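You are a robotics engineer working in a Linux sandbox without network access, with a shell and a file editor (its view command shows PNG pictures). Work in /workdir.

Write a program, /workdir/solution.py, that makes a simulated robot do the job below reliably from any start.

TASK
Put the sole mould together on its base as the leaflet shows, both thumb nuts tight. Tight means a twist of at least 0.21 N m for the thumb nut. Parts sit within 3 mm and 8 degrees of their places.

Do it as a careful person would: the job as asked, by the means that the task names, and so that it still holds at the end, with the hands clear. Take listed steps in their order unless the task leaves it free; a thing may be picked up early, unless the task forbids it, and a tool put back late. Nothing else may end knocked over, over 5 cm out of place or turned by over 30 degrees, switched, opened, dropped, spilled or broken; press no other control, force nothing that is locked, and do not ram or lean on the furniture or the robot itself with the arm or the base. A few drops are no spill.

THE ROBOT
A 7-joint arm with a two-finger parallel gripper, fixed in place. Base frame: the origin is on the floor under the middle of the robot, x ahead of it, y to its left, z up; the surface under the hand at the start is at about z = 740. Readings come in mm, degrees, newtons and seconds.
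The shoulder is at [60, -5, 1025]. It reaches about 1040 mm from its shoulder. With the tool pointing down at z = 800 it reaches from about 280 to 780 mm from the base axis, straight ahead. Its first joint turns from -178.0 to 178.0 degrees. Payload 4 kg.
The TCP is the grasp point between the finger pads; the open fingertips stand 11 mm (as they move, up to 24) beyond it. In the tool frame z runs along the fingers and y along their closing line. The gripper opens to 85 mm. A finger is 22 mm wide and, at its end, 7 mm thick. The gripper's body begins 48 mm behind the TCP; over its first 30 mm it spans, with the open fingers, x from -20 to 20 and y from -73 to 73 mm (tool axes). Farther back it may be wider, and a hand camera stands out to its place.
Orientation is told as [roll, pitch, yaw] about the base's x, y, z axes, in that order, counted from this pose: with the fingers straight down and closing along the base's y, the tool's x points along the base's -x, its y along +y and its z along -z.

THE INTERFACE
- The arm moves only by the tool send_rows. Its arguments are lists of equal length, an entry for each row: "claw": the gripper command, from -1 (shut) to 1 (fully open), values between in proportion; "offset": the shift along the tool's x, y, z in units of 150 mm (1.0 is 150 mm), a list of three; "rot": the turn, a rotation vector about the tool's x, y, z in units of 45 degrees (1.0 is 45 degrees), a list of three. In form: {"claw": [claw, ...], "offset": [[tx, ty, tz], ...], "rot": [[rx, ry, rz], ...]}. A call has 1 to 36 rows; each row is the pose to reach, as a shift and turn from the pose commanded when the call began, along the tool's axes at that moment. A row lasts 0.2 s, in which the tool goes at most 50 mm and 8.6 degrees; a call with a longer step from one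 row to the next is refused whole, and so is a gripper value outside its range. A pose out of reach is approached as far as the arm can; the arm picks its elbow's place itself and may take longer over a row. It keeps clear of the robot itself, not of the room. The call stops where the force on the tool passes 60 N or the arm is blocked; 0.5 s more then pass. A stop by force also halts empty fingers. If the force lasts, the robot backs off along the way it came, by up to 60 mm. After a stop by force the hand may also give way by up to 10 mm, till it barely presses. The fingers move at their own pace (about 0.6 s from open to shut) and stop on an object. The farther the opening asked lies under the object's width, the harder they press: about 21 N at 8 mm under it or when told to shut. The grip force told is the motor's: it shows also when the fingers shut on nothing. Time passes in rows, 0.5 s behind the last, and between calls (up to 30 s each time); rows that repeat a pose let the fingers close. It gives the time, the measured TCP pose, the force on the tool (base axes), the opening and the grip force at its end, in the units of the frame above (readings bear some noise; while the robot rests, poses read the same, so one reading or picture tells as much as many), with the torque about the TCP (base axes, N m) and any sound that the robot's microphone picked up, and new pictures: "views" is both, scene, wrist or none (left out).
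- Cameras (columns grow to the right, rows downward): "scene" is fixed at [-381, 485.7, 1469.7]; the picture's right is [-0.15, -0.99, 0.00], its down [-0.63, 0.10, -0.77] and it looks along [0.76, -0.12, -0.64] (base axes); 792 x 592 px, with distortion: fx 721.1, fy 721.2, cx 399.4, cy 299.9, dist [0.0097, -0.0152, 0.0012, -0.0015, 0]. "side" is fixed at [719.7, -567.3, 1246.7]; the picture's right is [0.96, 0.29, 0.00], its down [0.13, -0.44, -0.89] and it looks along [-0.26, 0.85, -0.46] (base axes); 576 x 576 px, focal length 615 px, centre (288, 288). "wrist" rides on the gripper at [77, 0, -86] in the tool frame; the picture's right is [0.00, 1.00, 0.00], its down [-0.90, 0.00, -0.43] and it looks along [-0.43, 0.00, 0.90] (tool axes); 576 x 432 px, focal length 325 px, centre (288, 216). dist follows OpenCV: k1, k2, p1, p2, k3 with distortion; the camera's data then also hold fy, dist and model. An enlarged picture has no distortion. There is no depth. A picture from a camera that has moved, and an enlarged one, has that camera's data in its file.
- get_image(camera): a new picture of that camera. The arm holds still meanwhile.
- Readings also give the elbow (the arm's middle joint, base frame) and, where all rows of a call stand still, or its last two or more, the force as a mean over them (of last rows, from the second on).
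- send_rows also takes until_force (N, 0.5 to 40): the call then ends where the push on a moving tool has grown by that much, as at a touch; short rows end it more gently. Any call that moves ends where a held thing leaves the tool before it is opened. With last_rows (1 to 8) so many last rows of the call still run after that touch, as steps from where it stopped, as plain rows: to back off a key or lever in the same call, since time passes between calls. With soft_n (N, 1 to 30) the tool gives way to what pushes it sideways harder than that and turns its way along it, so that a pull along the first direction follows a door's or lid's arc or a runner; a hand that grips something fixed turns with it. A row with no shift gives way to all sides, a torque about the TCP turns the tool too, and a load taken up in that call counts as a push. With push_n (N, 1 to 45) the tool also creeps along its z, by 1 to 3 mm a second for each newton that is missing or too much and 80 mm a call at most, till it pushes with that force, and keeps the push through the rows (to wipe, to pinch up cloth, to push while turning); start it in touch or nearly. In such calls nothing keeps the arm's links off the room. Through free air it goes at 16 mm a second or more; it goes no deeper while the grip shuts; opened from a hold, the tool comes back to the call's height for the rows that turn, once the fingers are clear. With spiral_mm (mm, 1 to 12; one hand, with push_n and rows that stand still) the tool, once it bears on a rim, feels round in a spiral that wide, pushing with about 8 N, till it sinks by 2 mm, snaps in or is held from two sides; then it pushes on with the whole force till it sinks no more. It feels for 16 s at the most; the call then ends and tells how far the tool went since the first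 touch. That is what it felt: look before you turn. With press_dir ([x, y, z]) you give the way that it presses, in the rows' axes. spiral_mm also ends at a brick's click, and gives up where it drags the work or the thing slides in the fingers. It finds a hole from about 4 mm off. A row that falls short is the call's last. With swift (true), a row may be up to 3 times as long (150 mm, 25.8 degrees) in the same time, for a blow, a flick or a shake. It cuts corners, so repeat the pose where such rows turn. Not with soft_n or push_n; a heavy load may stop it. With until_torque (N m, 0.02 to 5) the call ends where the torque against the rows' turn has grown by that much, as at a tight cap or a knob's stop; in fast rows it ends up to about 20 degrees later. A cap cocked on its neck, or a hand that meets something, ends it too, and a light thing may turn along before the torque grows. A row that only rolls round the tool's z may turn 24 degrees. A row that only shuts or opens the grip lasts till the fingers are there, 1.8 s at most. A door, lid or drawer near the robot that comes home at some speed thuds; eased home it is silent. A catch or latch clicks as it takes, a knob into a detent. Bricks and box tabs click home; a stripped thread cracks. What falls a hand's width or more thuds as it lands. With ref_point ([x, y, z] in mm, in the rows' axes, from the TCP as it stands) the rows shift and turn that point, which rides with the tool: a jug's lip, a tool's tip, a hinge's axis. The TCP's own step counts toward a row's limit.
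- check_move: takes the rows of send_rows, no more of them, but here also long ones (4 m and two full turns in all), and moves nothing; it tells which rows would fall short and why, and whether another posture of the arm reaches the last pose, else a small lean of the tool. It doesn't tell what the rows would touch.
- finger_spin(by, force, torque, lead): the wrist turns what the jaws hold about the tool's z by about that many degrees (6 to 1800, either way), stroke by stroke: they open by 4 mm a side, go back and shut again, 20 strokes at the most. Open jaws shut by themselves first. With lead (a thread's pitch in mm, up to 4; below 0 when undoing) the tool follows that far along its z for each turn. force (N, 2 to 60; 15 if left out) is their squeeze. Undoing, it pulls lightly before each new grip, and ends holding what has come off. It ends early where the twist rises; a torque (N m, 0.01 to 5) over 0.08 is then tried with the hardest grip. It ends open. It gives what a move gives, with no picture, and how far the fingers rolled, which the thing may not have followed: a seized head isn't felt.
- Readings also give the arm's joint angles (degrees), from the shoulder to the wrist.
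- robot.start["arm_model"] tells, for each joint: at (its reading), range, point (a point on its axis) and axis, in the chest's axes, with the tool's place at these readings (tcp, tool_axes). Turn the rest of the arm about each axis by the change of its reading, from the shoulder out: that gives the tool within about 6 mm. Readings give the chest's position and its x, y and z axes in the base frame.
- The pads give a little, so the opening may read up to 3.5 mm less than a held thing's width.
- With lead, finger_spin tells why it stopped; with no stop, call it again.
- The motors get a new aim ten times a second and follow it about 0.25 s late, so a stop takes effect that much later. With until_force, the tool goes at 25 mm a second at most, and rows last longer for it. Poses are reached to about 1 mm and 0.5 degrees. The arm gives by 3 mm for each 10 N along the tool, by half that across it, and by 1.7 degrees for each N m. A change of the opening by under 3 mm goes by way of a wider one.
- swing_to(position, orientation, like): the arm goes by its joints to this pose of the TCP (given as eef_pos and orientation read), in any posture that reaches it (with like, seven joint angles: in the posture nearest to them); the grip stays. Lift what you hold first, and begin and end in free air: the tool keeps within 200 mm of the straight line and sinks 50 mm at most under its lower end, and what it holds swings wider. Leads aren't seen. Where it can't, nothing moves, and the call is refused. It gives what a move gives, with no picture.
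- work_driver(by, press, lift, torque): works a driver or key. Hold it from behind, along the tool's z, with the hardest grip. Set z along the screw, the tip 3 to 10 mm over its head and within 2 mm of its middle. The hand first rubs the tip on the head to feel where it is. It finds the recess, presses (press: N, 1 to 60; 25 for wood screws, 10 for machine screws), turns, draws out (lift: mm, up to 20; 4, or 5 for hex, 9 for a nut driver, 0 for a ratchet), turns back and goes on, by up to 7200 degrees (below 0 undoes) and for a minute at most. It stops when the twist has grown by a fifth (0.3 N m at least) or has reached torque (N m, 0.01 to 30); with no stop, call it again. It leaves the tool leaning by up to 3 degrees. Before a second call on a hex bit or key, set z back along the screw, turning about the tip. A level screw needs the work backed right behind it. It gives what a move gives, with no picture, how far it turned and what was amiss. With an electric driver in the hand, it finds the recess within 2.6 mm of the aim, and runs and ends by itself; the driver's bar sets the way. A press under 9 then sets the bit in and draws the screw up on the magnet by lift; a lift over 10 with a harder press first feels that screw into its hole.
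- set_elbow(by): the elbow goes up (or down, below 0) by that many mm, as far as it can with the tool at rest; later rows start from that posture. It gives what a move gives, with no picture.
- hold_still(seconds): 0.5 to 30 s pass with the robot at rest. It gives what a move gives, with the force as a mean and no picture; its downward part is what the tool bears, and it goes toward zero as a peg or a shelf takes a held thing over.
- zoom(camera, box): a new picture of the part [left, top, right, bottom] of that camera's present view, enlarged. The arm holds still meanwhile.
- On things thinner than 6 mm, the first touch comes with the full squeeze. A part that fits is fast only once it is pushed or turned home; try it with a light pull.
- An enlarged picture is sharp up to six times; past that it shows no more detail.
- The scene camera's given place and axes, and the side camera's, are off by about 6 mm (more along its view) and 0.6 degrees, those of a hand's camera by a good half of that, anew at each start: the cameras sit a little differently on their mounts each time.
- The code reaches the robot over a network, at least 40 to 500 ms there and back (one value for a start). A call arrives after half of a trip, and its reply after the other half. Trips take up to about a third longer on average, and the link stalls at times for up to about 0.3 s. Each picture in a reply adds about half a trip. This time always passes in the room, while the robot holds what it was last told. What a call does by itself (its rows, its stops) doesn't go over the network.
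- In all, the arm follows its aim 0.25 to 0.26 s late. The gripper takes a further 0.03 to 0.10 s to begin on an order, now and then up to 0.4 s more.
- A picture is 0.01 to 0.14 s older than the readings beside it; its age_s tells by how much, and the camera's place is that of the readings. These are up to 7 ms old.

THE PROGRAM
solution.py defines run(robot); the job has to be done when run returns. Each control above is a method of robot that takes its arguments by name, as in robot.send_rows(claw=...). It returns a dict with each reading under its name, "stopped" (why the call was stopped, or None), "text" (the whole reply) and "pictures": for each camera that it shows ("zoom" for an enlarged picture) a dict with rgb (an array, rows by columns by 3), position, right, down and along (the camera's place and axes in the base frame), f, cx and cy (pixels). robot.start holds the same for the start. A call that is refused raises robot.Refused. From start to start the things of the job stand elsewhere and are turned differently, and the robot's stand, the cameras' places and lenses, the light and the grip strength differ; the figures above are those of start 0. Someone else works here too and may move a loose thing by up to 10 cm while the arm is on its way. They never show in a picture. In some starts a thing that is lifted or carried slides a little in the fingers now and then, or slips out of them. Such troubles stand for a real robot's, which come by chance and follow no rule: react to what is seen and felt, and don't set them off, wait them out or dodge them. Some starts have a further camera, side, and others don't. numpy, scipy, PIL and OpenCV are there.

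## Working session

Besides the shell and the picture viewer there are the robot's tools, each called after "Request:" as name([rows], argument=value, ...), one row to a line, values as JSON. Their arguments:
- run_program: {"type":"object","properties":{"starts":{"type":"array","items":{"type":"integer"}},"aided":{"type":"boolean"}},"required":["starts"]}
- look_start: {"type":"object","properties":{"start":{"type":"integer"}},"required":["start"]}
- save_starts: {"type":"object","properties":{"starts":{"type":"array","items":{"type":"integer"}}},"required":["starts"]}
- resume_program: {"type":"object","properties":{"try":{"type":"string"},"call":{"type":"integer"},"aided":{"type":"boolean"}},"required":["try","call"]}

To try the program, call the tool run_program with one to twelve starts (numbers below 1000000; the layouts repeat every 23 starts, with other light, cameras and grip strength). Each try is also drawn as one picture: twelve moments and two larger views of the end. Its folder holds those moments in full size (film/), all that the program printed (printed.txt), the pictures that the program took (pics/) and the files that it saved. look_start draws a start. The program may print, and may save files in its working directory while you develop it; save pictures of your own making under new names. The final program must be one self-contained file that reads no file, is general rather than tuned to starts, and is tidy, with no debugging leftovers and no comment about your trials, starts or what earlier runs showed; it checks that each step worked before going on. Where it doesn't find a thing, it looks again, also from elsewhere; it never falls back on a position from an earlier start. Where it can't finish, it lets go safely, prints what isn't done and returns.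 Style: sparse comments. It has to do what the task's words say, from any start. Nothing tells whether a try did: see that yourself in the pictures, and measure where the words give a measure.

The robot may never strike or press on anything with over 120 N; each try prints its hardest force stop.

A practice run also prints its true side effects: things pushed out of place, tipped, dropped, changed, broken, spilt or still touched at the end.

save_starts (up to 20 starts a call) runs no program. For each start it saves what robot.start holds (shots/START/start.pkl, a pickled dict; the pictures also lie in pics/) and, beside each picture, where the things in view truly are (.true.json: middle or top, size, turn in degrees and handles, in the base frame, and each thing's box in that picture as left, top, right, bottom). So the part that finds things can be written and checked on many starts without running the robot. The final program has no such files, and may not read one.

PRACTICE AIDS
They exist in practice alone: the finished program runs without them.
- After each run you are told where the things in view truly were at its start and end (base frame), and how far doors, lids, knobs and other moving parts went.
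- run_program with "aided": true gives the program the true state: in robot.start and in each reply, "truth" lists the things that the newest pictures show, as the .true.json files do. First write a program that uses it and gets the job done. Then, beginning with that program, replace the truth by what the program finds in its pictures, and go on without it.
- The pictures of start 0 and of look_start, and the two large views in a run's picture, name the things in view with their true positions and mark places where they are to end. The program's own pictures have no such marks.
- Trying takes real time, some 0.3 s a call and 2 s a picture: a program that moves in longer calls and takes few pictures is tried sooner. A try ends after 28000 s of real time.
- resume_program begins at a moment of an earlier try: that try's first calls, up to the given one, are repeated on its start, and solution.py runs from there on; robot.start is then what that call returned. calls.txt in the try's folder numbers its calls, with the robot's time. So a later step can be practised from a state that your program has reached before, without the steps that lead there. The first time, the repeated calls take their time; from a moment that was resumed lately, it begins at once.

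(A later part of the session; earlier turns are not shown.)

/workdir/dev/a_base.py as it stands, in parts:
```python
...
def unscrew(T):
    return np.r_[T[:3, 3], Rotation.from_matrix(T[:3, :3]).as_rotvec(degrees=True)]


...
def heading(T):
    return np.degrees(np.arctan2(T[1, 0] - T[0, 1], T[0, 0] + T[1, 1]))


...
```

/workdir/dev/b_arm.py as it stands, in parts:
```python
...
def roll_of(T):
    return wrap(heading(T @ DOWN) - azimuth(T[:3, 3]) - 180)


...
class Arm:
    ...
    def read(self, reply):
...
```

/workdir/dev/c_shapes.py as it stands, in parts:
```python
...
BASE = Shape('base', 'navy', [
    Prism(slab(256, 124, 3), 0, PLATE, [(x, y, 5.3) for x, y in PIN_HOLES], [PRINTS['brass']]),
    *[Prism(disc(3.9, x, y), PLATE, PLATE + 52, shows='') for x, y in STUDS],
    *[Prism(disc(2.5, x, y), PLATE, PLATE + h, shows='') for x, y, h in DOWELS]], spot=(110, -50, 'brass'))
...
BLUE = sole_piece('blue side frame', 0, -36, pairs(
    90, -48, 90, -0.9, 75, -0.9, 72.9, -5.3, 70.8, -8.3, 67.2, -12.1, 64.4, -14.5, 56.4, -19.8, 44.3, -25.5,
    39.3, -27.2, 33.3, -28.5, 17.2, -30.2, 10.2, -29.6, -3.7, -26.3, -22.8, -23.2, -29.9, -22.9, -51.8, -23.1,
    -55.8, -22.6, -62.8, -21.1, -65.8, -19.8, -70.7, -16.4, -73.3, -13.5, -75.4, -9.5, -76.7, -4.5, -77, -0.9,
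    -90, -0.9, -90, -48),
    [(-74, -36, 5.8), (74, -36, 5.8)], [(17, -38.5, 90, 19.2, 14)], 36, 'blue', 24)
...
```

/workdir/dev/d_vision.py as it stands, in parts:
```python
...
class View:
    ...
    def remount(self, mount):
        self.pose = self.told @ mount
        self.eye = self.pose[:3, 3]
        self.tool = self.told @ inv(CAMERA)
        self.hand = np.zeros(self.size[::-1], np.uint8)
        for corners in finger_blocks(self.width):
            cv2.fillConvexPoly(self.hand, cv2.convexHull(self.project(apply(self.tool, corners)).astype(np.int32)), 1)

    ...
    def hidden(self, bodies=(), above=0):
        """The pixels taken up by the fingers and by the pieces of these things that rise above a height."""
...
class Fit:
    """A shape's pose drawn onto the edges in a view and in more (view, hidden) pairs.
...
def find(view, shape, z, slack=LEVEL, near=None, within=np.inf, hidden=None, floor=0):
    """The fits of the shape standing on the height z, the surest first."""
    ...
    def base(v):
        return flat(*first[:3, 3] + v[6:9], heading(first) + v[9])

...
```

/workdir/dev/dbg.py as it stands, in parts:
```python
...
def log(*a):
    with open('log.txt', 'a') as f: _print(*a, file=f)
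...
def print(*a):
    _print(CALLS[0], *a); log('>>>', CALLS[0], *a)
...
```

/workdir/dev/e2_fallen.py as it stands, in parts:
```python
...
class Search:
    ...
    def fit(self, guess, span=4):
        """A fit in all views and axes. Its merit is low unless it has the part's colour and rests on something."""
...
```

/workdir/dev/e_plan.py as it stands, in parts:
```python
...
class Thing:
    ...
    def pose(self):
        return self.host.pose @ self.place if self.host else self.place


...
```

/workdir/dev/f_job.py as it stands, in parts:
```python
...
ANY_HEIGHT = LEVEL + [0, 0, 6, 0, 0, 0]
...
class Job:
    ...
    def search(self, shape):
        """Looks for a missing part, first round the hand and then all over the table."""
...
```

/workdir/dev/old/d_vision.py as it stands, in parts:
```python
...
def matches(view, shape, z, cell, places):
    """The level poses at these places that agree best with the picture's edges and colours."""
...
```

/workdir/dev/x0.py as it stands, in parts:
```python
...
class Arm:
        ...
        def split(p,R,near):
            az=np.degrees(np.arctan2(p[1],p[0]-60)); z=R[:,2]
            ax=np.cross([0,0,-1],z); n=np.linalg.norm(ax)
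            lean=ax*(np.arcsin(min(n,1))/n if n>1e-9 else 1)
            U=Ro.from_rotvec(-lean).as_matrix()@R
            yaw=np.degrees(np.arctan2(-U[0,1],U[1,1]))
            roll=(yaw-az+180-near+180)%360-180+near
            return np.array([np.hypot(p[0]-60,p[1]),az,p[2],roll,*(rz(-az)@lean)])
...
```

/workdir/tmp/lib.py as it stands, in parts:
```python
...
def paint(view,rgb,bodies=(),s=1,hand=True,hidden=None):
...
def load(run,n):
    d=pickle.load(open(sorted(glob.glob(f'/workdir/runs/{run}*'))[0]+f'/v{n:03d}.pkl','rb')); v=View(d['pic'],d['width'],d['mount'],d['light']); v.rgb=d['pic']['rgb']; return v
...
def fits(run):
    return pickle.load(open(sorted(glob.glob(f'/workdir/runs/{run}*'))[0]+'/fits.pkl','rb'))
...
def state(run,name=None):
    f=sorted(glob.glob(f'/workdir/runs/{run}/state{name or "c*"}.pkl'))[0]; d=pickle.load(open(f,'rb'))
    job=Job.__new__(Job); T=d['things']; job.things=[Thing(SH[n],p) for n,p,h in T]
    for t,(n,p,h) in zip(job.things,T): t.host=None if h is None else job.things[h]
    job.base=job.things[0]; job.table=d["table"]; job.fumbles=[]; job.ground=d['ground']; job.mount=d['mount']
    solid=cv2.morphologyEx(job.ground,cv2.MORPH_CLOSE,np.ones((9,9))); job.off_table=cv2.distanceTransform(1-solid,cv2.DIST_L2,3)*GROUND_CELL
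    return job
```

View /workdir/runs/027_start0/film.png

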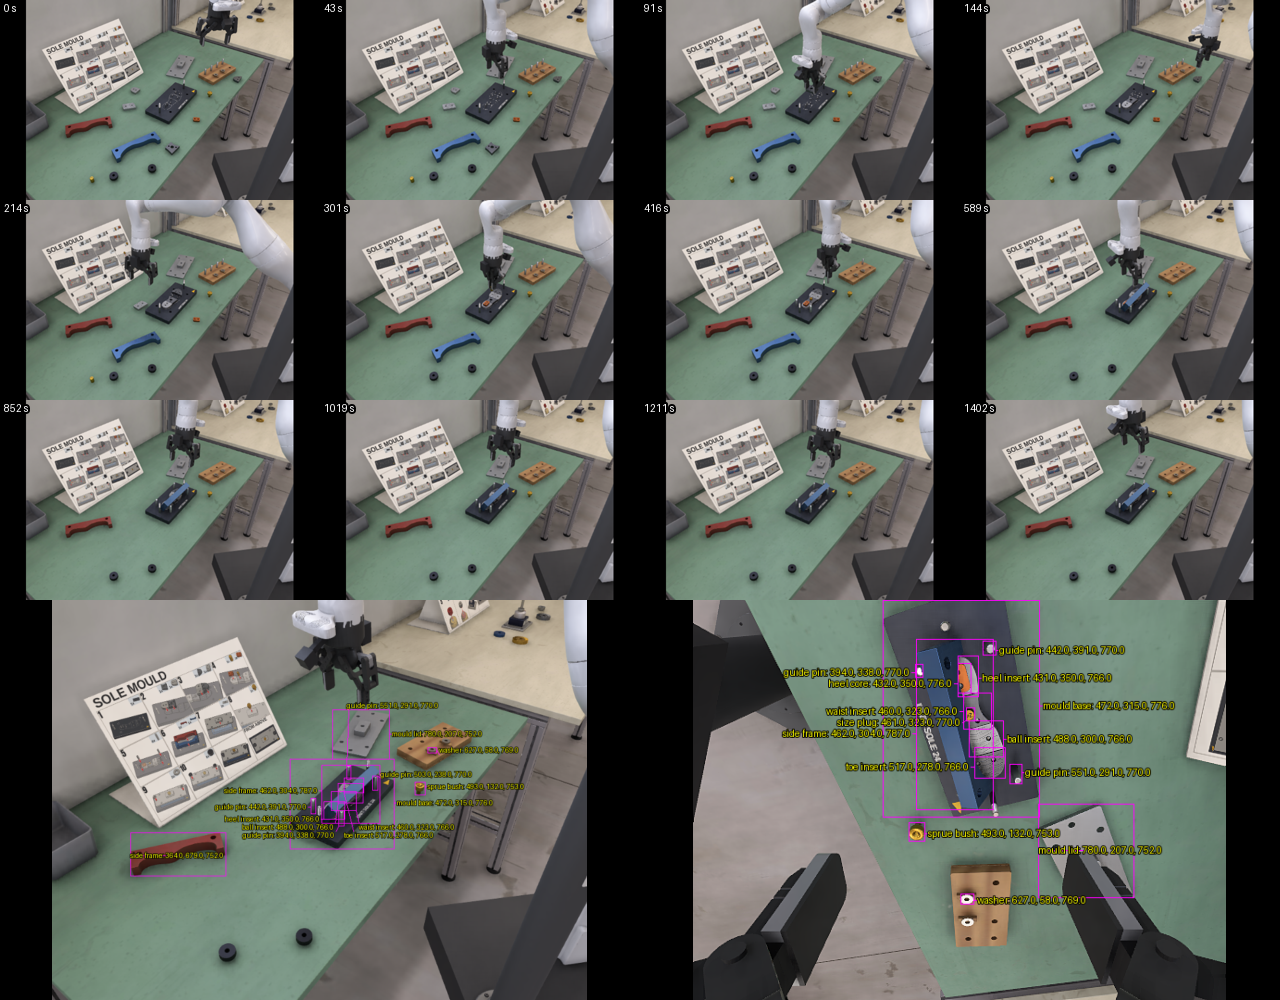

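```bash
cd /workdir/runs; sed -n '236,250p' 027_start0/calls.txt | cut -c1-400; sed -n '/== 2 /,/== 4/p' 027_start0/log.txt | cut -c1-200;  sed -n '/== 4 /,/== 5/p' 027_start2/log.txt | cut -c1-200; grep -n "v[0-9]* base" 027_start10/log.txt | cut -c1-100 | head -50; head -5 027_start10/log.txt; cd ../tmp; cat > z1.py <<'E'
from lib import *
F=fits('027_start10'); ims=[]
job=state('027_start10','15')
for f in F:
    if f['shape']=='base' and f['n'] in (61,64,67,68,69,70):
        v=load('027_start10',f['n']); ims.append(paint(v,v.rgb,[(BASE,f['guess'])],1.3,hidden=v.hidden([t for t in job.things if t.host],job.table+20)))
cv2.imwrite('a.png',np.vstack([np.hstack(ims[i:i+2]) for i in (0,2,4)]))
F=fits('027_start0'); ims=[]
for f in F:
    if f['n'] in (53,) and f['shape']!='base':
        v=load('027_start0',f['n']); ims.append(paint(v,v.rgb,[(BLUE,f['pose'])],1.5))
for n in (54,66): v=load('027_start0',n); ims.append(paint(v,v.rgb,[],1.5))
cv2.imwrite('b.png',np.vstack([np.hstack(ims[i:i+2]) for i in (0,2)]))
E
OMP_NUM_THREADS=1 python3 z1.py
```

```text
236 471.3 s send_rows
237 471.5 s get_image
238 473.3 s send_rows
239 477.0 s send_rows
240 478.4 s send_rows
241 484.4 s send_rows
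242 484.7 s get_image
243 487.9 s send_rows
244 489.2 s send_rows
245 490.3 s send_rows
246 491.2 s send_rows
247 492.6 s send_rows
248 493.7 s send_rows
249 495.4 s send_rows
250 495.7 s get_image
== 2 toe insert 179
 65 plan    cost 0.89 w52.2 tilt 0 lean 0 open 68.2 
 67 seen    v21 toe insert [-1.1  0.1 -1. ] [608.7 -53.9 740. ]
 70 grip    err [-0.3 -0.8  0.8] [-0.2 -0.1  0.2] F [-1.  -0.3 -1.1] w 53.4 20.9 t 151.3
 72 held    v22 toe insert q0.94 u0.94 s0.83 [ 0.1 -0.8  0.3 -0.4  0.3  1.1] F [-0.3  0.6  0.2] [-2.  3. -2.] w 53.4
 72 track   v22 base q0.81 u0.87 s0.82 [-0.4  0.4 -0.  -0.  -0.   0.1]
 76 down    err [0.2 0.3 8. ] [-0.1  0.1  0.2] F [-0.1  0.5  0.2] w 53.4 21.3 t 163.9 [0. 0.]
 78 down    err [-0.4 -0.2  0.1] [-0.2  0.1  0.2] F [0.7 0.4 0.1] w 53.4 20.8 t 168.6 [0. 0.]
 84 track   v23 base q0.87 u0.91 s0.96 [-0.1  0.1 -0.  -0.  -0.  -0. ]
 84 placed  v23 toe insert q0.92 u0.95 s1.00 [-0.1 -0.5  0.4 -0.2  0.  -0.4]
== 3 ball insert 218
 84 plan    cost 0.95 w54.7 tilt 8 lean 0 open 70.7 
 86 seen    v24 ball insert [-0.2 -0.  -0. ] [471.  511.7 740. ]
 89 grip    err [ 0.  -0.5  0.1] [0.3 0.1 0. ] F [ 0.6  0.9 -0.2] w 54.8 21.0 t 185.6
    ! 90 send_rows stopped in row 15: the held thing left the tool; the commanded pose is now the measured one [] [479.1, 411.2, 849.2]
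>>> 90 Trying again: the part slipped out of the fingers.
 98 found   v27 ball insert 0.98 [471.4 460.3 745.7] 1
104 inspect v30 ball insert 0.97 0.67 0.69 0.74 [471.2 460.5 746.2] [ -1.8  -0.8 100. ]
104 plan    cost 0.95 w54.7 tilt 8 lean 0 open 70.7 
106 seen    v31 ball insert [-0.   0.2  0. ] [471.3 460.3 740. ]
109 grip    err [-0.4 -0.4 -0.3] [0.2 0.1 0.2] F [1.  0.3 0.4] w 54.8 21.2 t 233.7
111 held    v32 ball insert q1.00 u0.85 s0.77 [ 0.2  0.3 -0.  -0.1  0.  -0.1] F [-0.3 -0.2 -0.4] [-4.  0. -2.] w 54.8
111 track   v32 base q0.99 u0.99 s0.44 [ 0.5  0.2 -0.  -0.   0.  -0. ]
115 down    err [-0.2  0.5 -0.3] [0.  0.1 0.2] F [-1.4 -0.2  0. ] w 54.8 21.0 t 247.8 [0. 0.]
121 track   v33 base q0.98 u0.99 s0.85 [-0.   0.3  0.  -0.  -0.   0. ]
121 placed  v33 ball insert q0.99 u0.99 s0.76 [-0.3 -0.3 -0.2 -0.1  0.2 -0.1]
== 4 heel core 317
== 4 heel core 259
 99 plan    cost 0.41 w19.6 tilt 0 lean 0 open 35.6 
101 seen    v27 heel core [-0.2  0.6  0.2] [198.7 290.7 740. ]
104 grip    err [-0.6 -0.2 -0.1] [-0.1  0.2  0. ] F [-0.9  0.7  0.7] w 0.0 32.7 t 202.1
>>> 105 Trying again: the fingers missed the heel core.
113 found   v30 heel core 0.98 [278.1 306.3 744.4] 178
119 inspect v33 heel core 0.98 0.98 0.98 0.99 [278.  306.1 744.2] [   0.8   -0.4 -100. ]
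119 plan    cost 0.39 w19.6 tilt 0 lean 0 open 35.6 
121 seen    v34 heel core [ 0.1  0.1 -0.3] [278.  306.2 740. ]
124 grip    err [-0.6  0.1 -0.3] [ 0.1 -0.2  0.2] F [0.7 0.3 0.3] w 20.3 43.7 t 243.5
126 held    v35 heel core q1.00 u0.99 s0.62 [-0.3  0.5 -0.7 -0.1  0.4 -0.1] F [ 0.2  0.  -0.9] [-2. -5. -2.] w 20.3
126 track   v35 base q1.00 u1.00 s0.39 [-0.2  0.4 -0.   0.  -0.  -0. ]
130 down    err [ 0.2 -0.1 -0.9] [ 0.2 -0.1 -0. ] F [ 0.3  0.1 -0.3] w 20.3 44.0 t 255.4 [0. 0.]
136 track   v36 base q1.00 u1.00 s0.49 [ 0.2 -0.2  0.   0.   0.  -0. ]
136 placed  v36 heel core q1.00 u1.00 s1.00 [ 0.5 -0.2  0.4 -0.   0.4  0.3]
== 5 size plug 359
7: 37 track   v16 base q0.94 u0.97 s0.43 [-0.1 -0.8 -0.  -0.  -0.   0. ]
9: 47 track   v17 base q0.97 u0.98 s0.71 [ 0.3 -0.1 -0.  -0.  -0.   0. ]
16: 54 track   v19 base q0.98 u0.98 s0.76 [-0.  -0.3 -0.   0.   0.  -0. ]
20: 68 track   v20 base q0.97 u0.98 s0.99 [ 0.3 -0.1 -0.   0.   0.   0. ]
27: 75 track   v22 base q0.96 u0.97 s0.58 [-0.3  1.9 -0.   0.   0.  -0.1]
29: 85 track   v23 base q0.98 u0.99 s0.87 [-0.4 -0.1 -0.  -0.   0.   0. ]
36: 93 track   v25 base q0.93 u0.95 s0.67 [ 0.3 -0.1 -0.  -0.  -0.  -0. ]
38:103 track   v26 base q0.95 u0.96 s0.95 [ 0.2  0.1 -0.  -0.  -0.   0.1]
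47:112 track   v29 base q0.99 u0.99 s0.42 [ 0.2 -1.9 -0.  -0.  -0.  -0. ]
49:122 track   v30 base q1.00 u1.00 s0.50 [-0.4 -0.2 -0.  -0.  -0.   0. ]
56:129 track   v32 base q0.97 u0.98 s0.55 [ 0.1  0.7 -0.  -0.   0.  -0. ]
59:139 track   v33 base q0.99 u0.99 s0.72 [ 0.   0.1 -0.  -0.   0.   0. ]
66:146 track   v35 base q0.99 u0.99 s0.43 [ 0.8 -1.4 -0.  -0.  -0.  -0. ]
68:156 track   v36 base q1.00 u1.00 s0.39 [ 0.3 -0.3 -0.  -0.  -0.  -0. ]
75:163 track   v38 base q0.99 u0.99 s0.35 [-2.3  0.2  0.  -0.   0.   0. ]
77:173 track   v39 base q1.00 u1.00 s0.30 [ 0.3 -0.   0.  -0.   0.  -0. ]
84:180 track   v41 base q0.69 u0.78 s0.67 [ 1.9  3.3  0.  -0.   0.   0.4]
86:190 track   v42 base q0.95 u0.96 s0.66 [-0.4  0.8 -0.  -0.   0.  -0.4]
93:197 track   v44 base q0.96 u0.97 s0.58 [-1.5 -0.   0.  -0.  -0.  -0. ]
95:207 track   v45 base q1.00 u1.00 s0.51 [ 0.1  0.3  0.   0.  -0.  -0. ]
102:214 track   v47 base q0.96 u0.96 s0.37 [ 1.4 -2.5 -0.  -0.   0.   0.2]
104:225 track   v48 base q0.99 u0.99 s0.50 [ 0.3  0.4 -0.  -0.   0.  -0.1]
111:234 track   v50 base q0.81 u0.81 s0.04 [ 0.   1.6 -0.   0.  -0.  -1.6]
112:236 track   v51 base q1.00 u1.00 s0.20 [ 0.  -0.8 -0.  -0.   0.  -0.1]
116:250 track   v53 base q0.99 u0.99 s0.35 [-1.8  0.  -0.  -0.   0.  -0. ]
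123:257 track   v55 base q0.95 u0.95 s0.21 [ 0.1  0.7 -0.  -0.   0.  -0. ]
125:267 track   v56 base q0.88 u0.88 s0.20 [ 0.2  0.1 -0.  -0.  -0.   0.2]
132:275 track   v58 base q0.96 u0.97 s0.21 [ 1.  -0.8 -0.   0.  -0.  -0.1]
135:285 track   v59 base q0.98 u0.98 s0.20 [ 0.8 -0.4 -0.   0.   0.  -0. ]
142:292 track   v61 base q0.44 u0.44 s0.17 [-0.   1.  -0.  -0.  -0.  -0.4]
143:294 track   v62 base q0.93 u0.97 s0.10 [ 1.7 -2.   0.  -0.   0.  -0. ]
154:316 track   v64 base q1.00 u1.00 s0.18 [-0.8 -0.3 -0.  -0.  -0.  -0. ]
160:334 track   v65 base q1.00 u1.00 s0.19 [-1.2 -0.3 -0.  -0.  -0.   0. ]
167:341 track   v67 base q0.20 u0.38 s0.35 [-1.2 -1.6 -0.   0.   0.  -0. ]
168:343 track   v68 base q0.46 u0.57 s0.30 [ 0.6 -1.2 -0.   0.   0.  -0. ]
169:345 track   v69 base q0.01 u0.15 s0.22 [ 0.2  0.8  0.   0.  -0.  -0.7]
170:347 track   v70 base q0.22 u0.46 s0.31 [-1.2 -3.7 -0.   0.   0.  -0.2]
179:363 track   v73 base q0.18 u0.37 s0.35 [-1.3 -1.5 -0.   0.   0.  -0.1]
180:365 track   v74 base q0.42 u0.53 s0.30 [ 0.6 -0.6 -0.   0.   0.  -0.1]
181:367 track   v75 base q0.01 u0.13 s0.22 [ 0.1  1.3  0.   0.  -0.  -0.4]
182:369 track   v76 base q0.07 u0.33 s0.31 [-1.4 -1.7  0.   0.   0.  -0.1]
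191:385 track   v79 base q0.16 u0.35 s0.34 [-1.4 -0.7 -0.   0.   0.  -0. ]
192:387 track   v80 base q0.43 u0.55 s0.30 [ 0.6 -0.8 -0.   0.   0.  -0.1]
193:389 track   v81 base q0.01 u0.18 s0.21 [-0.1  1.3  0.   0.  -0.  -0.6]
194:391 track   v82 base q0.21 u0.45 s0.31 [-1.2 -3.7 -0.   0.   0.  -0.1]
203:407 track   v85 base q0.18 u0.36 s0.35 [-1.3 -1.  -0.   0.   0.  -0. ]
204:409 track   v86 base q0.49 u0.59 s0.30 [ 0.5 -0.4 -0.   0.   0.  -0.1]
205:411 track   v87 base q0.02 u0.17 s0.22 [-0.   0.   0.   0.  -0.  -0.3]
206:413 track   v88 base q0.21 u0.42 s0.30 [-1.3 -3.6  0.  -0.   0.   0. ]
215:429 track   v91 base q0.18 u0.37 s0.35 [-1.2 -1.4 -0.   0.   0.  -0.1]
 30 stock   v15 missing []
== 0 waist insert 89
 30 plan    cost 0.39 w36 tilt 0 lean 0 open 52 
 32 seen    v15 waist insert [ 0.3 -3.4  0. ] [510.1  94.5 738.9]
 35 grip    err [-0.6 -0.1 -0.1] [ 0.1  0.1 -0. ] F [-1.1  0.4  0.6] w 36.4 41.1 t 74.7
```

View /workdir/tmp/a.png

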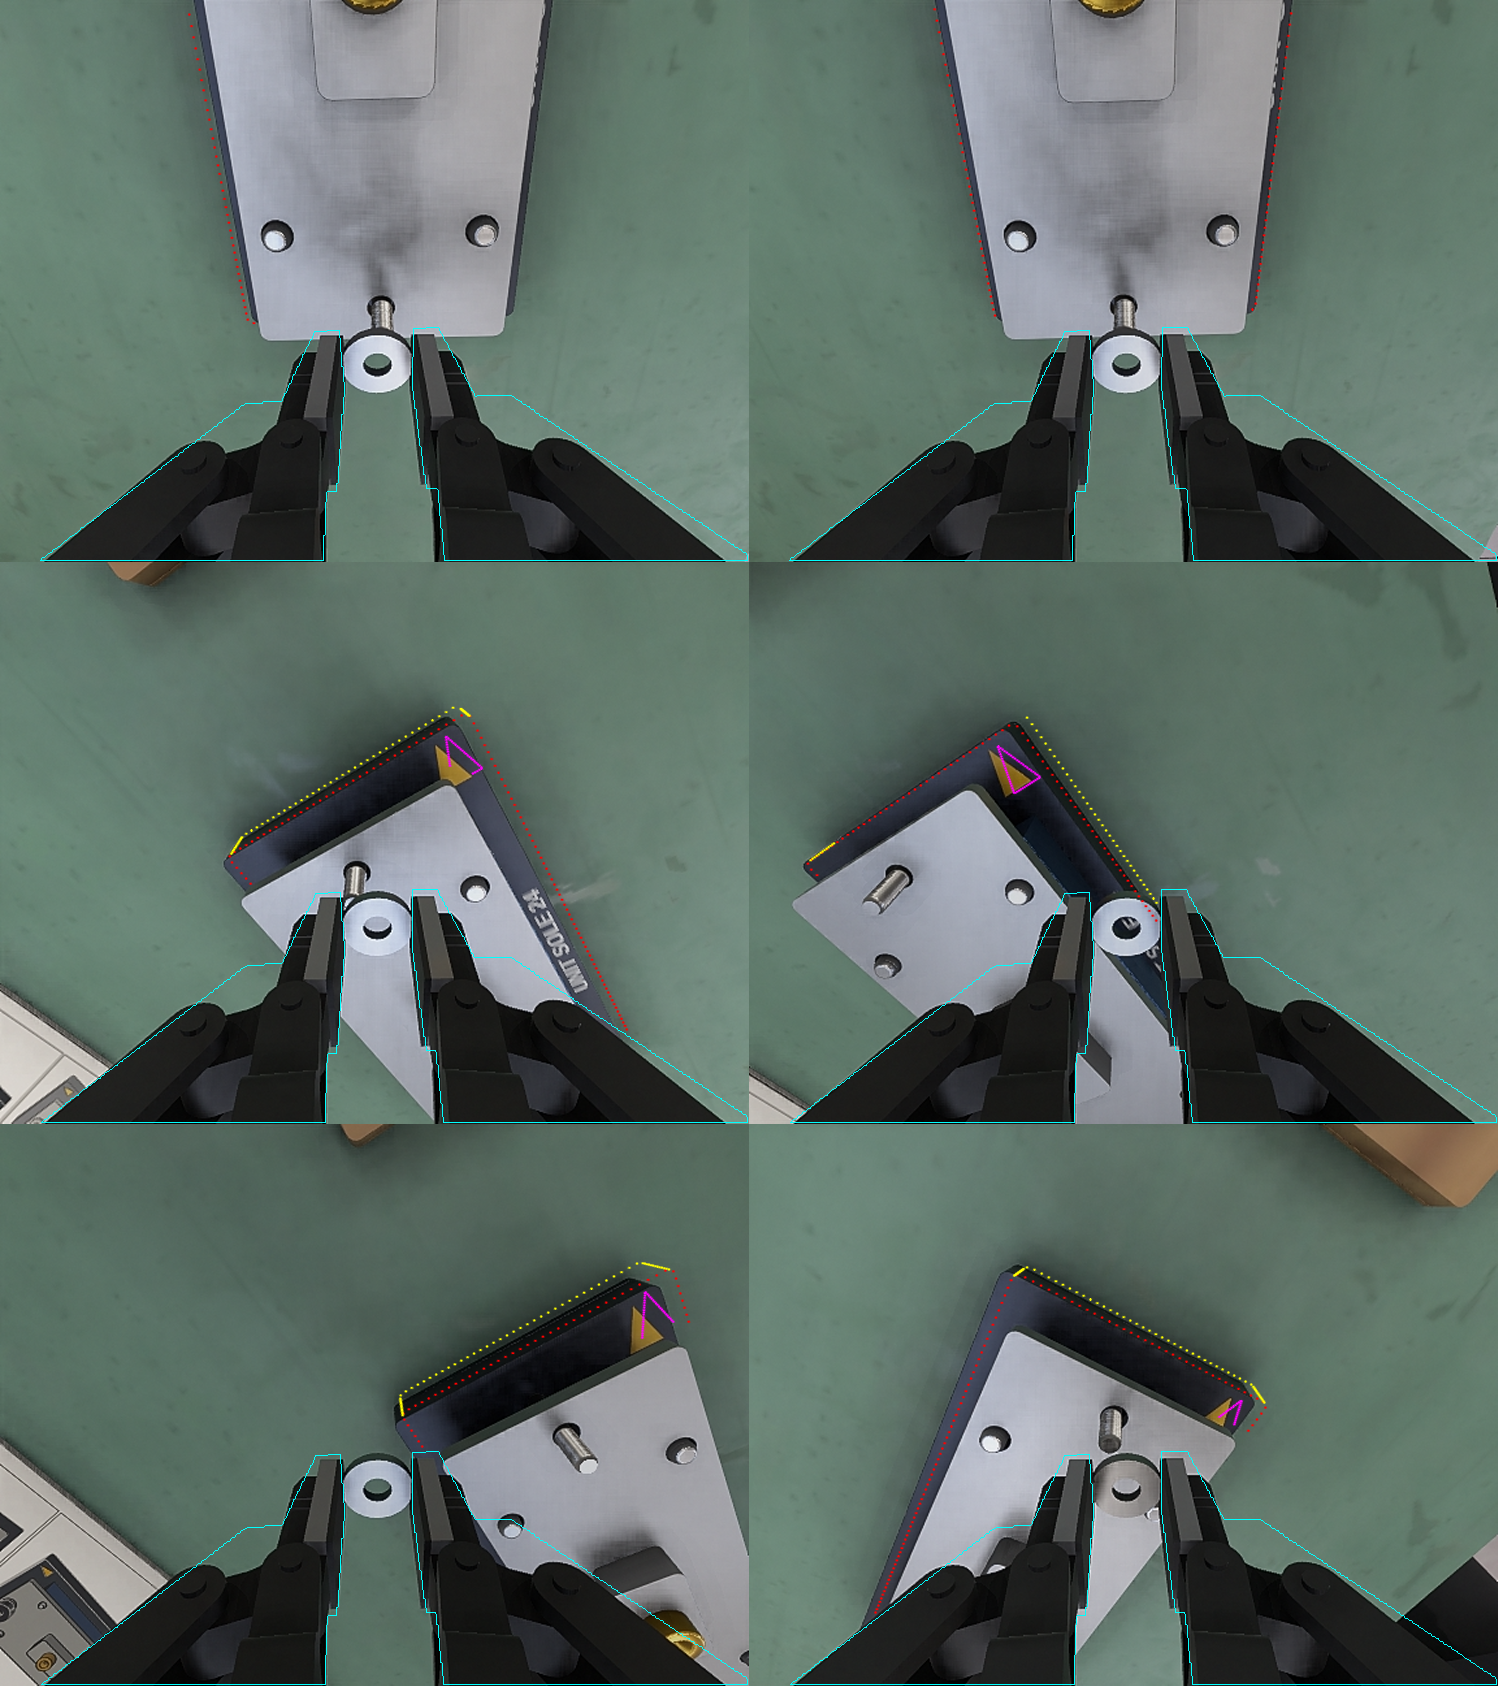

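View /workdir/tmp/b.png

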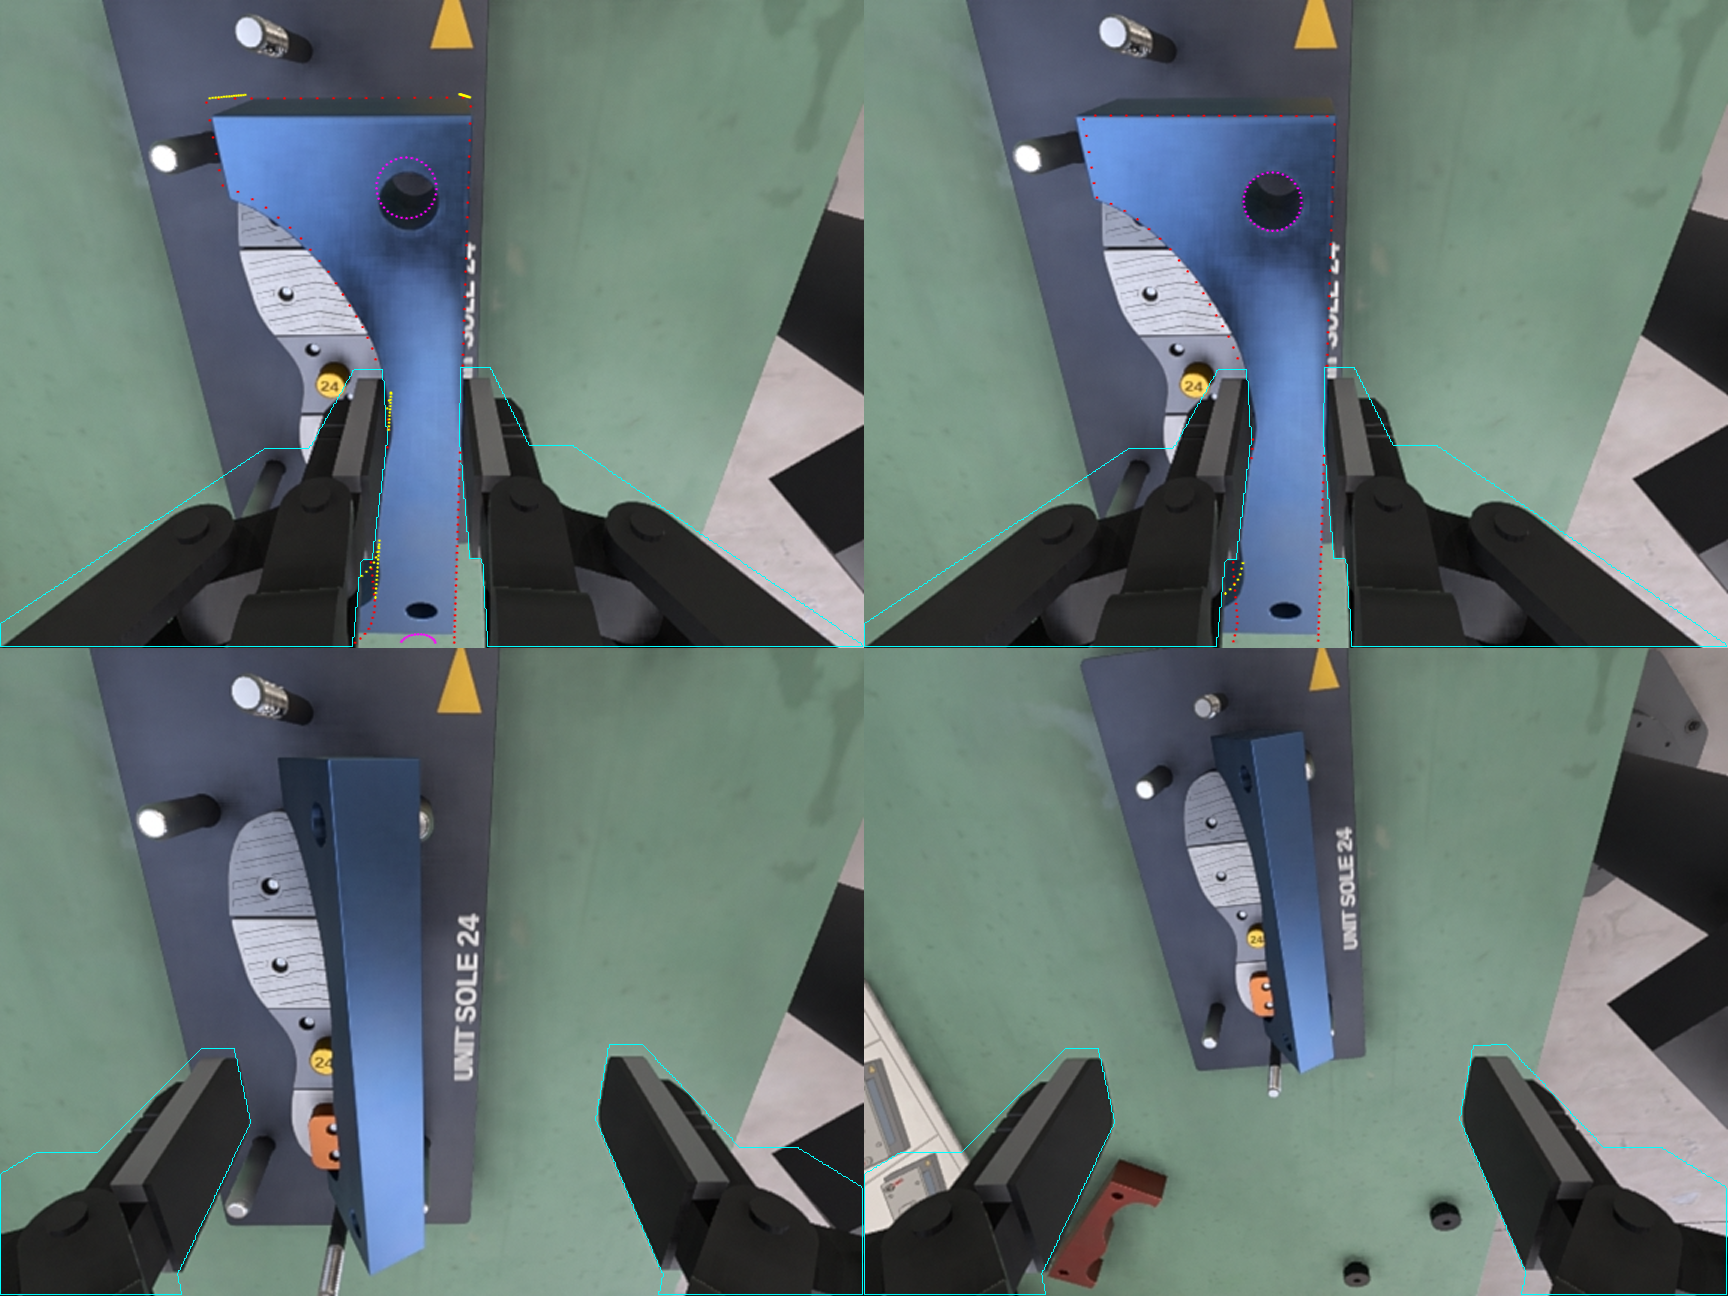

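```bash
cd /workdir/tmp; cat > z2.py <<'E'
from lib import *
run='027_start10'
job=state(run); print('mount',unscrew(job.mount),'table',job.table, job.base.pose[:3,3],heading(job.base.pose))
ims=[]
for n in range(10,15):
    v=load(run,n); fs=find(v,BASE,740,ANY_HEIGHT,job.base.pose[:3,3],130)
    print(n,round(roll_of(v.tool)),[(round(f.quality,2),round(f.seen,2),f.pose[:3,3],round(heading(f.pose),1)) for f in fs])
    ims.append(paint(v,v.rgb,[(BASE,f.pose) for f in fs[:1]],1))
cv2.imwrite('a.png',np.vstack([np.hstack(ims[:3]),np.hstack(ims[3:]+[ims[0]*0])]))
for r in sorted(glob.glob('/workdir/runs/0[12]*')):
    try: j=state(r.split('/')[-1]); print(r[-12:],unscrew(j.mount),round(j.table,1))
    except Exception as e: pass
E
OMP_NUM_THREADS=1 python3 z2.py; grep -c . /workdir/runs/027_start10/log.txt; sed -n 1,32p /workdir/runs/027_start10/calls.txt | tr '\n' ';'
```

```text
mount [ 0.58 -3.39  0.5  -0.09 -0.41  1.95] table 738.8851247425596 [494.9  361.13 738.89] -47.81430099902097
10 -104 [(0.96, np.float64(0.86), array([493.52, 363.23, 740.89]), np.float64(-45.8))]
11 -38 [(0.98, np.float64(0.96), array([492.26, 359.85, 739.49]), np.float64(-45.9))]
12 34 [(0.96, np.float64(0.99), array([494.  , 358.74, 740.31]), np.float64(-45.7))]
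13 109 [(0.98, np.float64(0.98), array([497.58, 360.01, 739.51]), np.float64(-45.9))]
14 0 [(0.97, np.float64(0.96), array([492.94, 359.16, 739.9 ]), np.float64(-45.8))]
s/015_start1 [ 1.23  1.85 -7.36  0.32  0.33 -0.75] 741.6
/015_start19 [ 0.89  3.06 -3.42 -0.13  0.16  0.8 ] 740.8
s/015_start2 [ 0.6   3.33  0.66  0.45  0.28 -0.09] 739.7
s/015_start4 [-0.66 -2.79 -6.88  0.03  0.24 -1.03] 740.3
s/018_start1 [ 1.3   1.78 -7.14  0.33  0.32 -0.65] 741.3
/018_start19 [ 0.48  3.24 -3.19 -0.09  0.33  0.22] 740.5
s/018_start2 [0.52 3.34 0.65 0.45 0.29 0.02] 739.7
s/018_start4 [-0.81 -2.8  -6.94  0.03  0.28 -1.15] 740.4
s/021_start0 [ 3.04  0.57  4.81  0.16 -0.24  0.94] 740.2
s/021_start1 [ 1.22  1.88 -7.35  0.31  0.34 -0.85] 741.5
/021_start10 [ 0.59 -3.32 -0.51 -0.13 -0.42  1.6 ] 739.8
/021_start11 [-2.1   1.25 -0.7  -0.28 -0.24  0.08] 740.3
/021_start12 [-0.87 -1.18 -8.95 -0.23 -0.33 -0.15] 740.2
/021_start13 [ 1.3   2.52 -0.44  0.27 -0.47  0.68] 740.0
s/021_start3 [-0.81  0.3   5.82 -0.27  0.05  0.22] 740.1
s/021_start5 [ 2.84  0.21 -1.18  0.17 -0.37  0.09] 739.7
s/021_start6 [-0.34 -3.14  1.27 -0.01  0.3  -0.66] 740.1
s/021_start7 [ 3.79  1.82 -1.18  0.19 -0.13  0.43] 739.8
s/021_start8 [ 0.2  -1.66 -2.06 -0.15 -0.02 -0.41] 739.9
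s/021_start9 [-1.7   1.18  2.33  0.04 -0.13  0.21] 740.3
/022_start14 [ 4.15 -0.93  5.59  0.17  0.2   0.01] 740.3
/022_start16 [-0.09 -2.06 -0.41 -0.18 -0.03 -0.61] 740.0
/022_start17 [ 1.25 -3.76  3.62 -0.2  -0.28  0.12] 739.2
/022_start18 [-2.95 -0.7   1.77 -0.19 -0.03  0.01] 740.0
s/025_start3 [-0.42  0.42  6.86 -0.19 -0.14  0.81] 739.1
s/025_start6 [-0.02 -3.2   1.24 -0.03  0.22 -0.53] 740.2
/026_start12 [-0.71 -1.16 -8.64 -0.21 -0.31 -0.44] 739.8
s/026_start5 [ 2.75  0.45 -1.38  0.21 -0.3  -0.26] 740.0
s/026_start7 [ 3.74  1.6  -0.97  0.15 -0.1   0.24] 739.6
s/026_start9 [-1.94  1.05  2.1   0.03 -0.   -0.39] 740.5
s/027_start0 [ 2.83  0.83  5.09  0.21 -0.17  0.48] 740.0
/027_start10 [ 0.58 -3.39  0.5  -0.09 -0.41  1.95] 738.9
/027_start12 [-0.63 -1.42 -8.36 -0.25 -0.42  0.18] 739.7
s/027_start2 [0.62 3.62 0.48 0.5  0.26 0.11] 740.0
300
1 4.3 s send_rows;2 4.4 s get_image;3 6.6 s send_rows;4 6.7 s get_image;5 9.6 s send_rows;6 9.6 s get_image;7 12.6 s send_rows;8 12.7 s get_image;9 16.8 s send_rows;10 16.9 s get_image;11 19.3 s send_rows;12 19.4 s get_image;13 22.3 s send_rows;14 22.4 s get_image;15 24.9 s send_rows;16 25.0 s get_image;17 27.6 s send_rows;18 27.7 s get_image;19 30.1 s send_rows;20 30.2 s get_image;21 37.1 s send_rows;22 37.2 s get_image;23 41.5 s send_rows;24 41.6 s get_image;25 45.3 s send_rows;26 45.4 s get_image;27 49.1 s send_rows;28 49.2 s get_image;29 54.0 s send_rows;30 54.1 s get_image;31 68.4 s send_rows;32 68.5 s get_image;
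```

View /workdir/tmp/a.png

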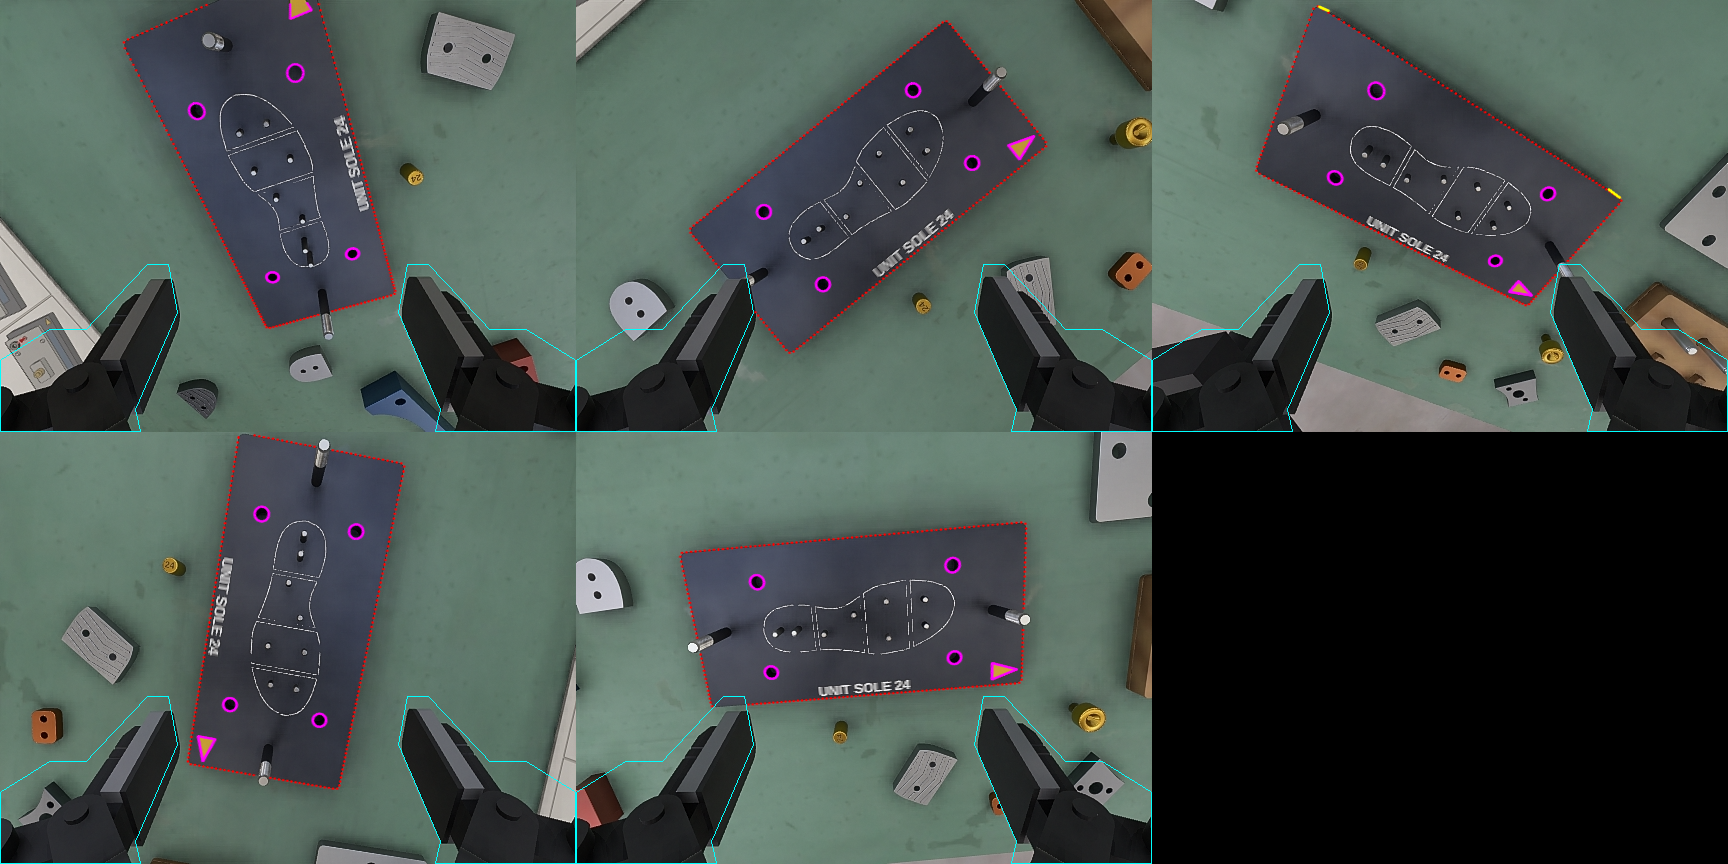

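```bash
cd /workdir; ls shots | tr '\n' ' '; python3 -c "
import json,glob
f=glob.glob('shots/10/pics/*scene*.true.json')+glob.glob('shots/10/*scene*.true.json'); print(f); d=json.load(open(f[0])); print(str(d)[:700])"; ls runs | tr '\n' ' '
```

```text
0 1 10 11 12 13 14 15 16 17 18 19 2 3 4 5 6 7 8 9 ['shots/10/pics/000_scene.true.json']
{'time_s': 0.0, 'things': [{'name': 'mould base', 'centre': [495.0, 361.0, 776.0], 'size': [256.0, 124.0, 72.0], 'yaw': -46.0, 'tilt': 0, 'foot_top_z': [740.0, 812.0], 'box': [366, 239, 483, 374]}, {'name': 'heel insert', 'centre': [387.0, 540.0, 746.0], 'size': [41.0, 39.0, 12.0], 'yaw': -133.0, 'tilt': 0, 'foot_top_z': [740.0, 752.0], 'box': [401, 230, 426, 247]}, {'name': 'waist insert', 'centre': [511.0, 95.0, 746.0], 'size': [37.0, 47.0, 12.0], 'yaw': 94.0, 'tilt': 0, 'foot_top_z': [740.0, 752.0], 'box': [312, 407, 353, 444]}, {'name': 'ball insert', 'centre': [421.0, 225.0, 746.0], 'size': [35.0, 57.0, 12.0], 'yaw': -79.0, 'tilt': 0, 'foot_top_z': [740.0, 752.0], 'box': [311, 330, 350,
002_start0 003_start0 004_start0 005_start0 006_start0 007_start0 008_start0 008_start4 009_start1 009_start10 009_start14 009_start15 009_start19 009_start2 009_start5 009_start7 009_start9 010_start0 011_start0 012_start0 013_start0 014_start0 015_start1 015_start19 015_start2 015_start4 016_start1 017_start1 018_start1 018_start19 018_start2 018_start4 019_start1 019_start24 019_start47 020_start1 020_start47 021_start0 021_start1 021_start10 021_start11 021_start12 021_start13 021_start3 021_start5 021_start6 021_start7 021_start8 021_start9 022_start14 022_start16 022_start17 022_start18 023_start0 025_start3 025_start6 026_start12 026_start5 026_start7 026_start9 027_start0 027_start10 027_start12 027_start2 
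```

```bash
cd /workdir/tmp; cat > z3.py <<'E'
from lib import *
import json,os,re
from multiprocessing import Pool
def pack(fit):
    m=fit.matches[0]; k=m.found
    return dict(told=fit.view.told,f=fit.view.f,c=fit.view.centre,pts=m.points[k],marks=m.marks[k],nrm=m.normals[k],q=fit.quality,seen=fit.seen,pose=fit.pose,eye=fit.view.pose)
def one(r):
    try:
        job=state(r); log=open(f'/workdir/runs/{r}/log.txt').read(); N=int(re.search(r'stock +v(\d+)',log).group(1))
    except Exception as e: return None
    B=job.base.pose; out=dict(run=r,sweep=[],close=[],later=[],mount=job.mount,base=B)
    for n in range(N):
        v=load(r,n); v.remount(np.eye(4))
        fs=find(v,BASE,740,ANY_HEIGHT,B[:3,3],130)
        if fs: out['close' if n>=N-5 else 'sweep'].append(pack(Fit(v,BASE,fs[0].pose,[9,9,9,2,2,2],span=2)))
    step=None
    for line in log.splitlines():
        if line.startswith('=='): step=line.split()[1]
        m=re.search(r'track +v(\d+) base q(\S+) u\S+ s(\S+)',line)
        if m and step and step.isdigit() and int(step)<11 and float(m.group(2))>.8 and float(m.group(3))>.45:
            try: j=state(r,step)
            except Exception: continue
            v=load(r,int(m.group(1))); g=[f for f in fits(r) if f['n']==int(m.group(1)) and f['shape']=='base'][0]['pose']
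            f=Fit(v,BASE,g,[9,9,9,2,2,2],v.hidden([t for t in j.things if t.host],760),span=2)
            if f.quality>.75: out['later'].append(pack(f))
    return out
runs=[r.split('/')[-1] for r in sorted(glob.glob('/workdir/runs/0[12]*')) if os.path.exists(r+'/v005.pkl') and r.split('/')[-1][:3] in ('018','021','022','025','026','027')]
with Pool(2) as p: D=[d for d in p.map(one,runs) if d]
pickle.dump(D,open('cal.pkl','wb'))
for d in D: print(d['run'],len(d['sweep']),len(d['close']),len(d['later']))
E
OMP_NUM_THREADS=1 timeout 570 python3 z3.py
```

```text
018_start1 1 4 14
018_start19 1 4 18
018_start2 1 5 0
018_start4 3 5 16
021_start0 2 4 15
021_start1 1 4 15
021_start10 2 5 15
021_start11 3 5 14
021_start12 2 4 14
021_start13 2 5 18
021_start3 1 4 16
021_start5 3 5 16
021_start6 1 5 20
021_start7 2 5 15
021_start8 2 5 15
021_start9 2 5 18
022_start14 2 4 0
022_start16 2 5 0
022_start17 2 5 0
022_start18 1 4 0
025_start3 1 4 0
025_start6 1 5 0
026_start12 10 3 9
026_start5 3 5 2
026_start7 2 5 20
026_start9 2 5 4
027_start0 2 4 14
027_start10 2 5 14
027_start12 2 3 14
027_start2 1 5 17
```

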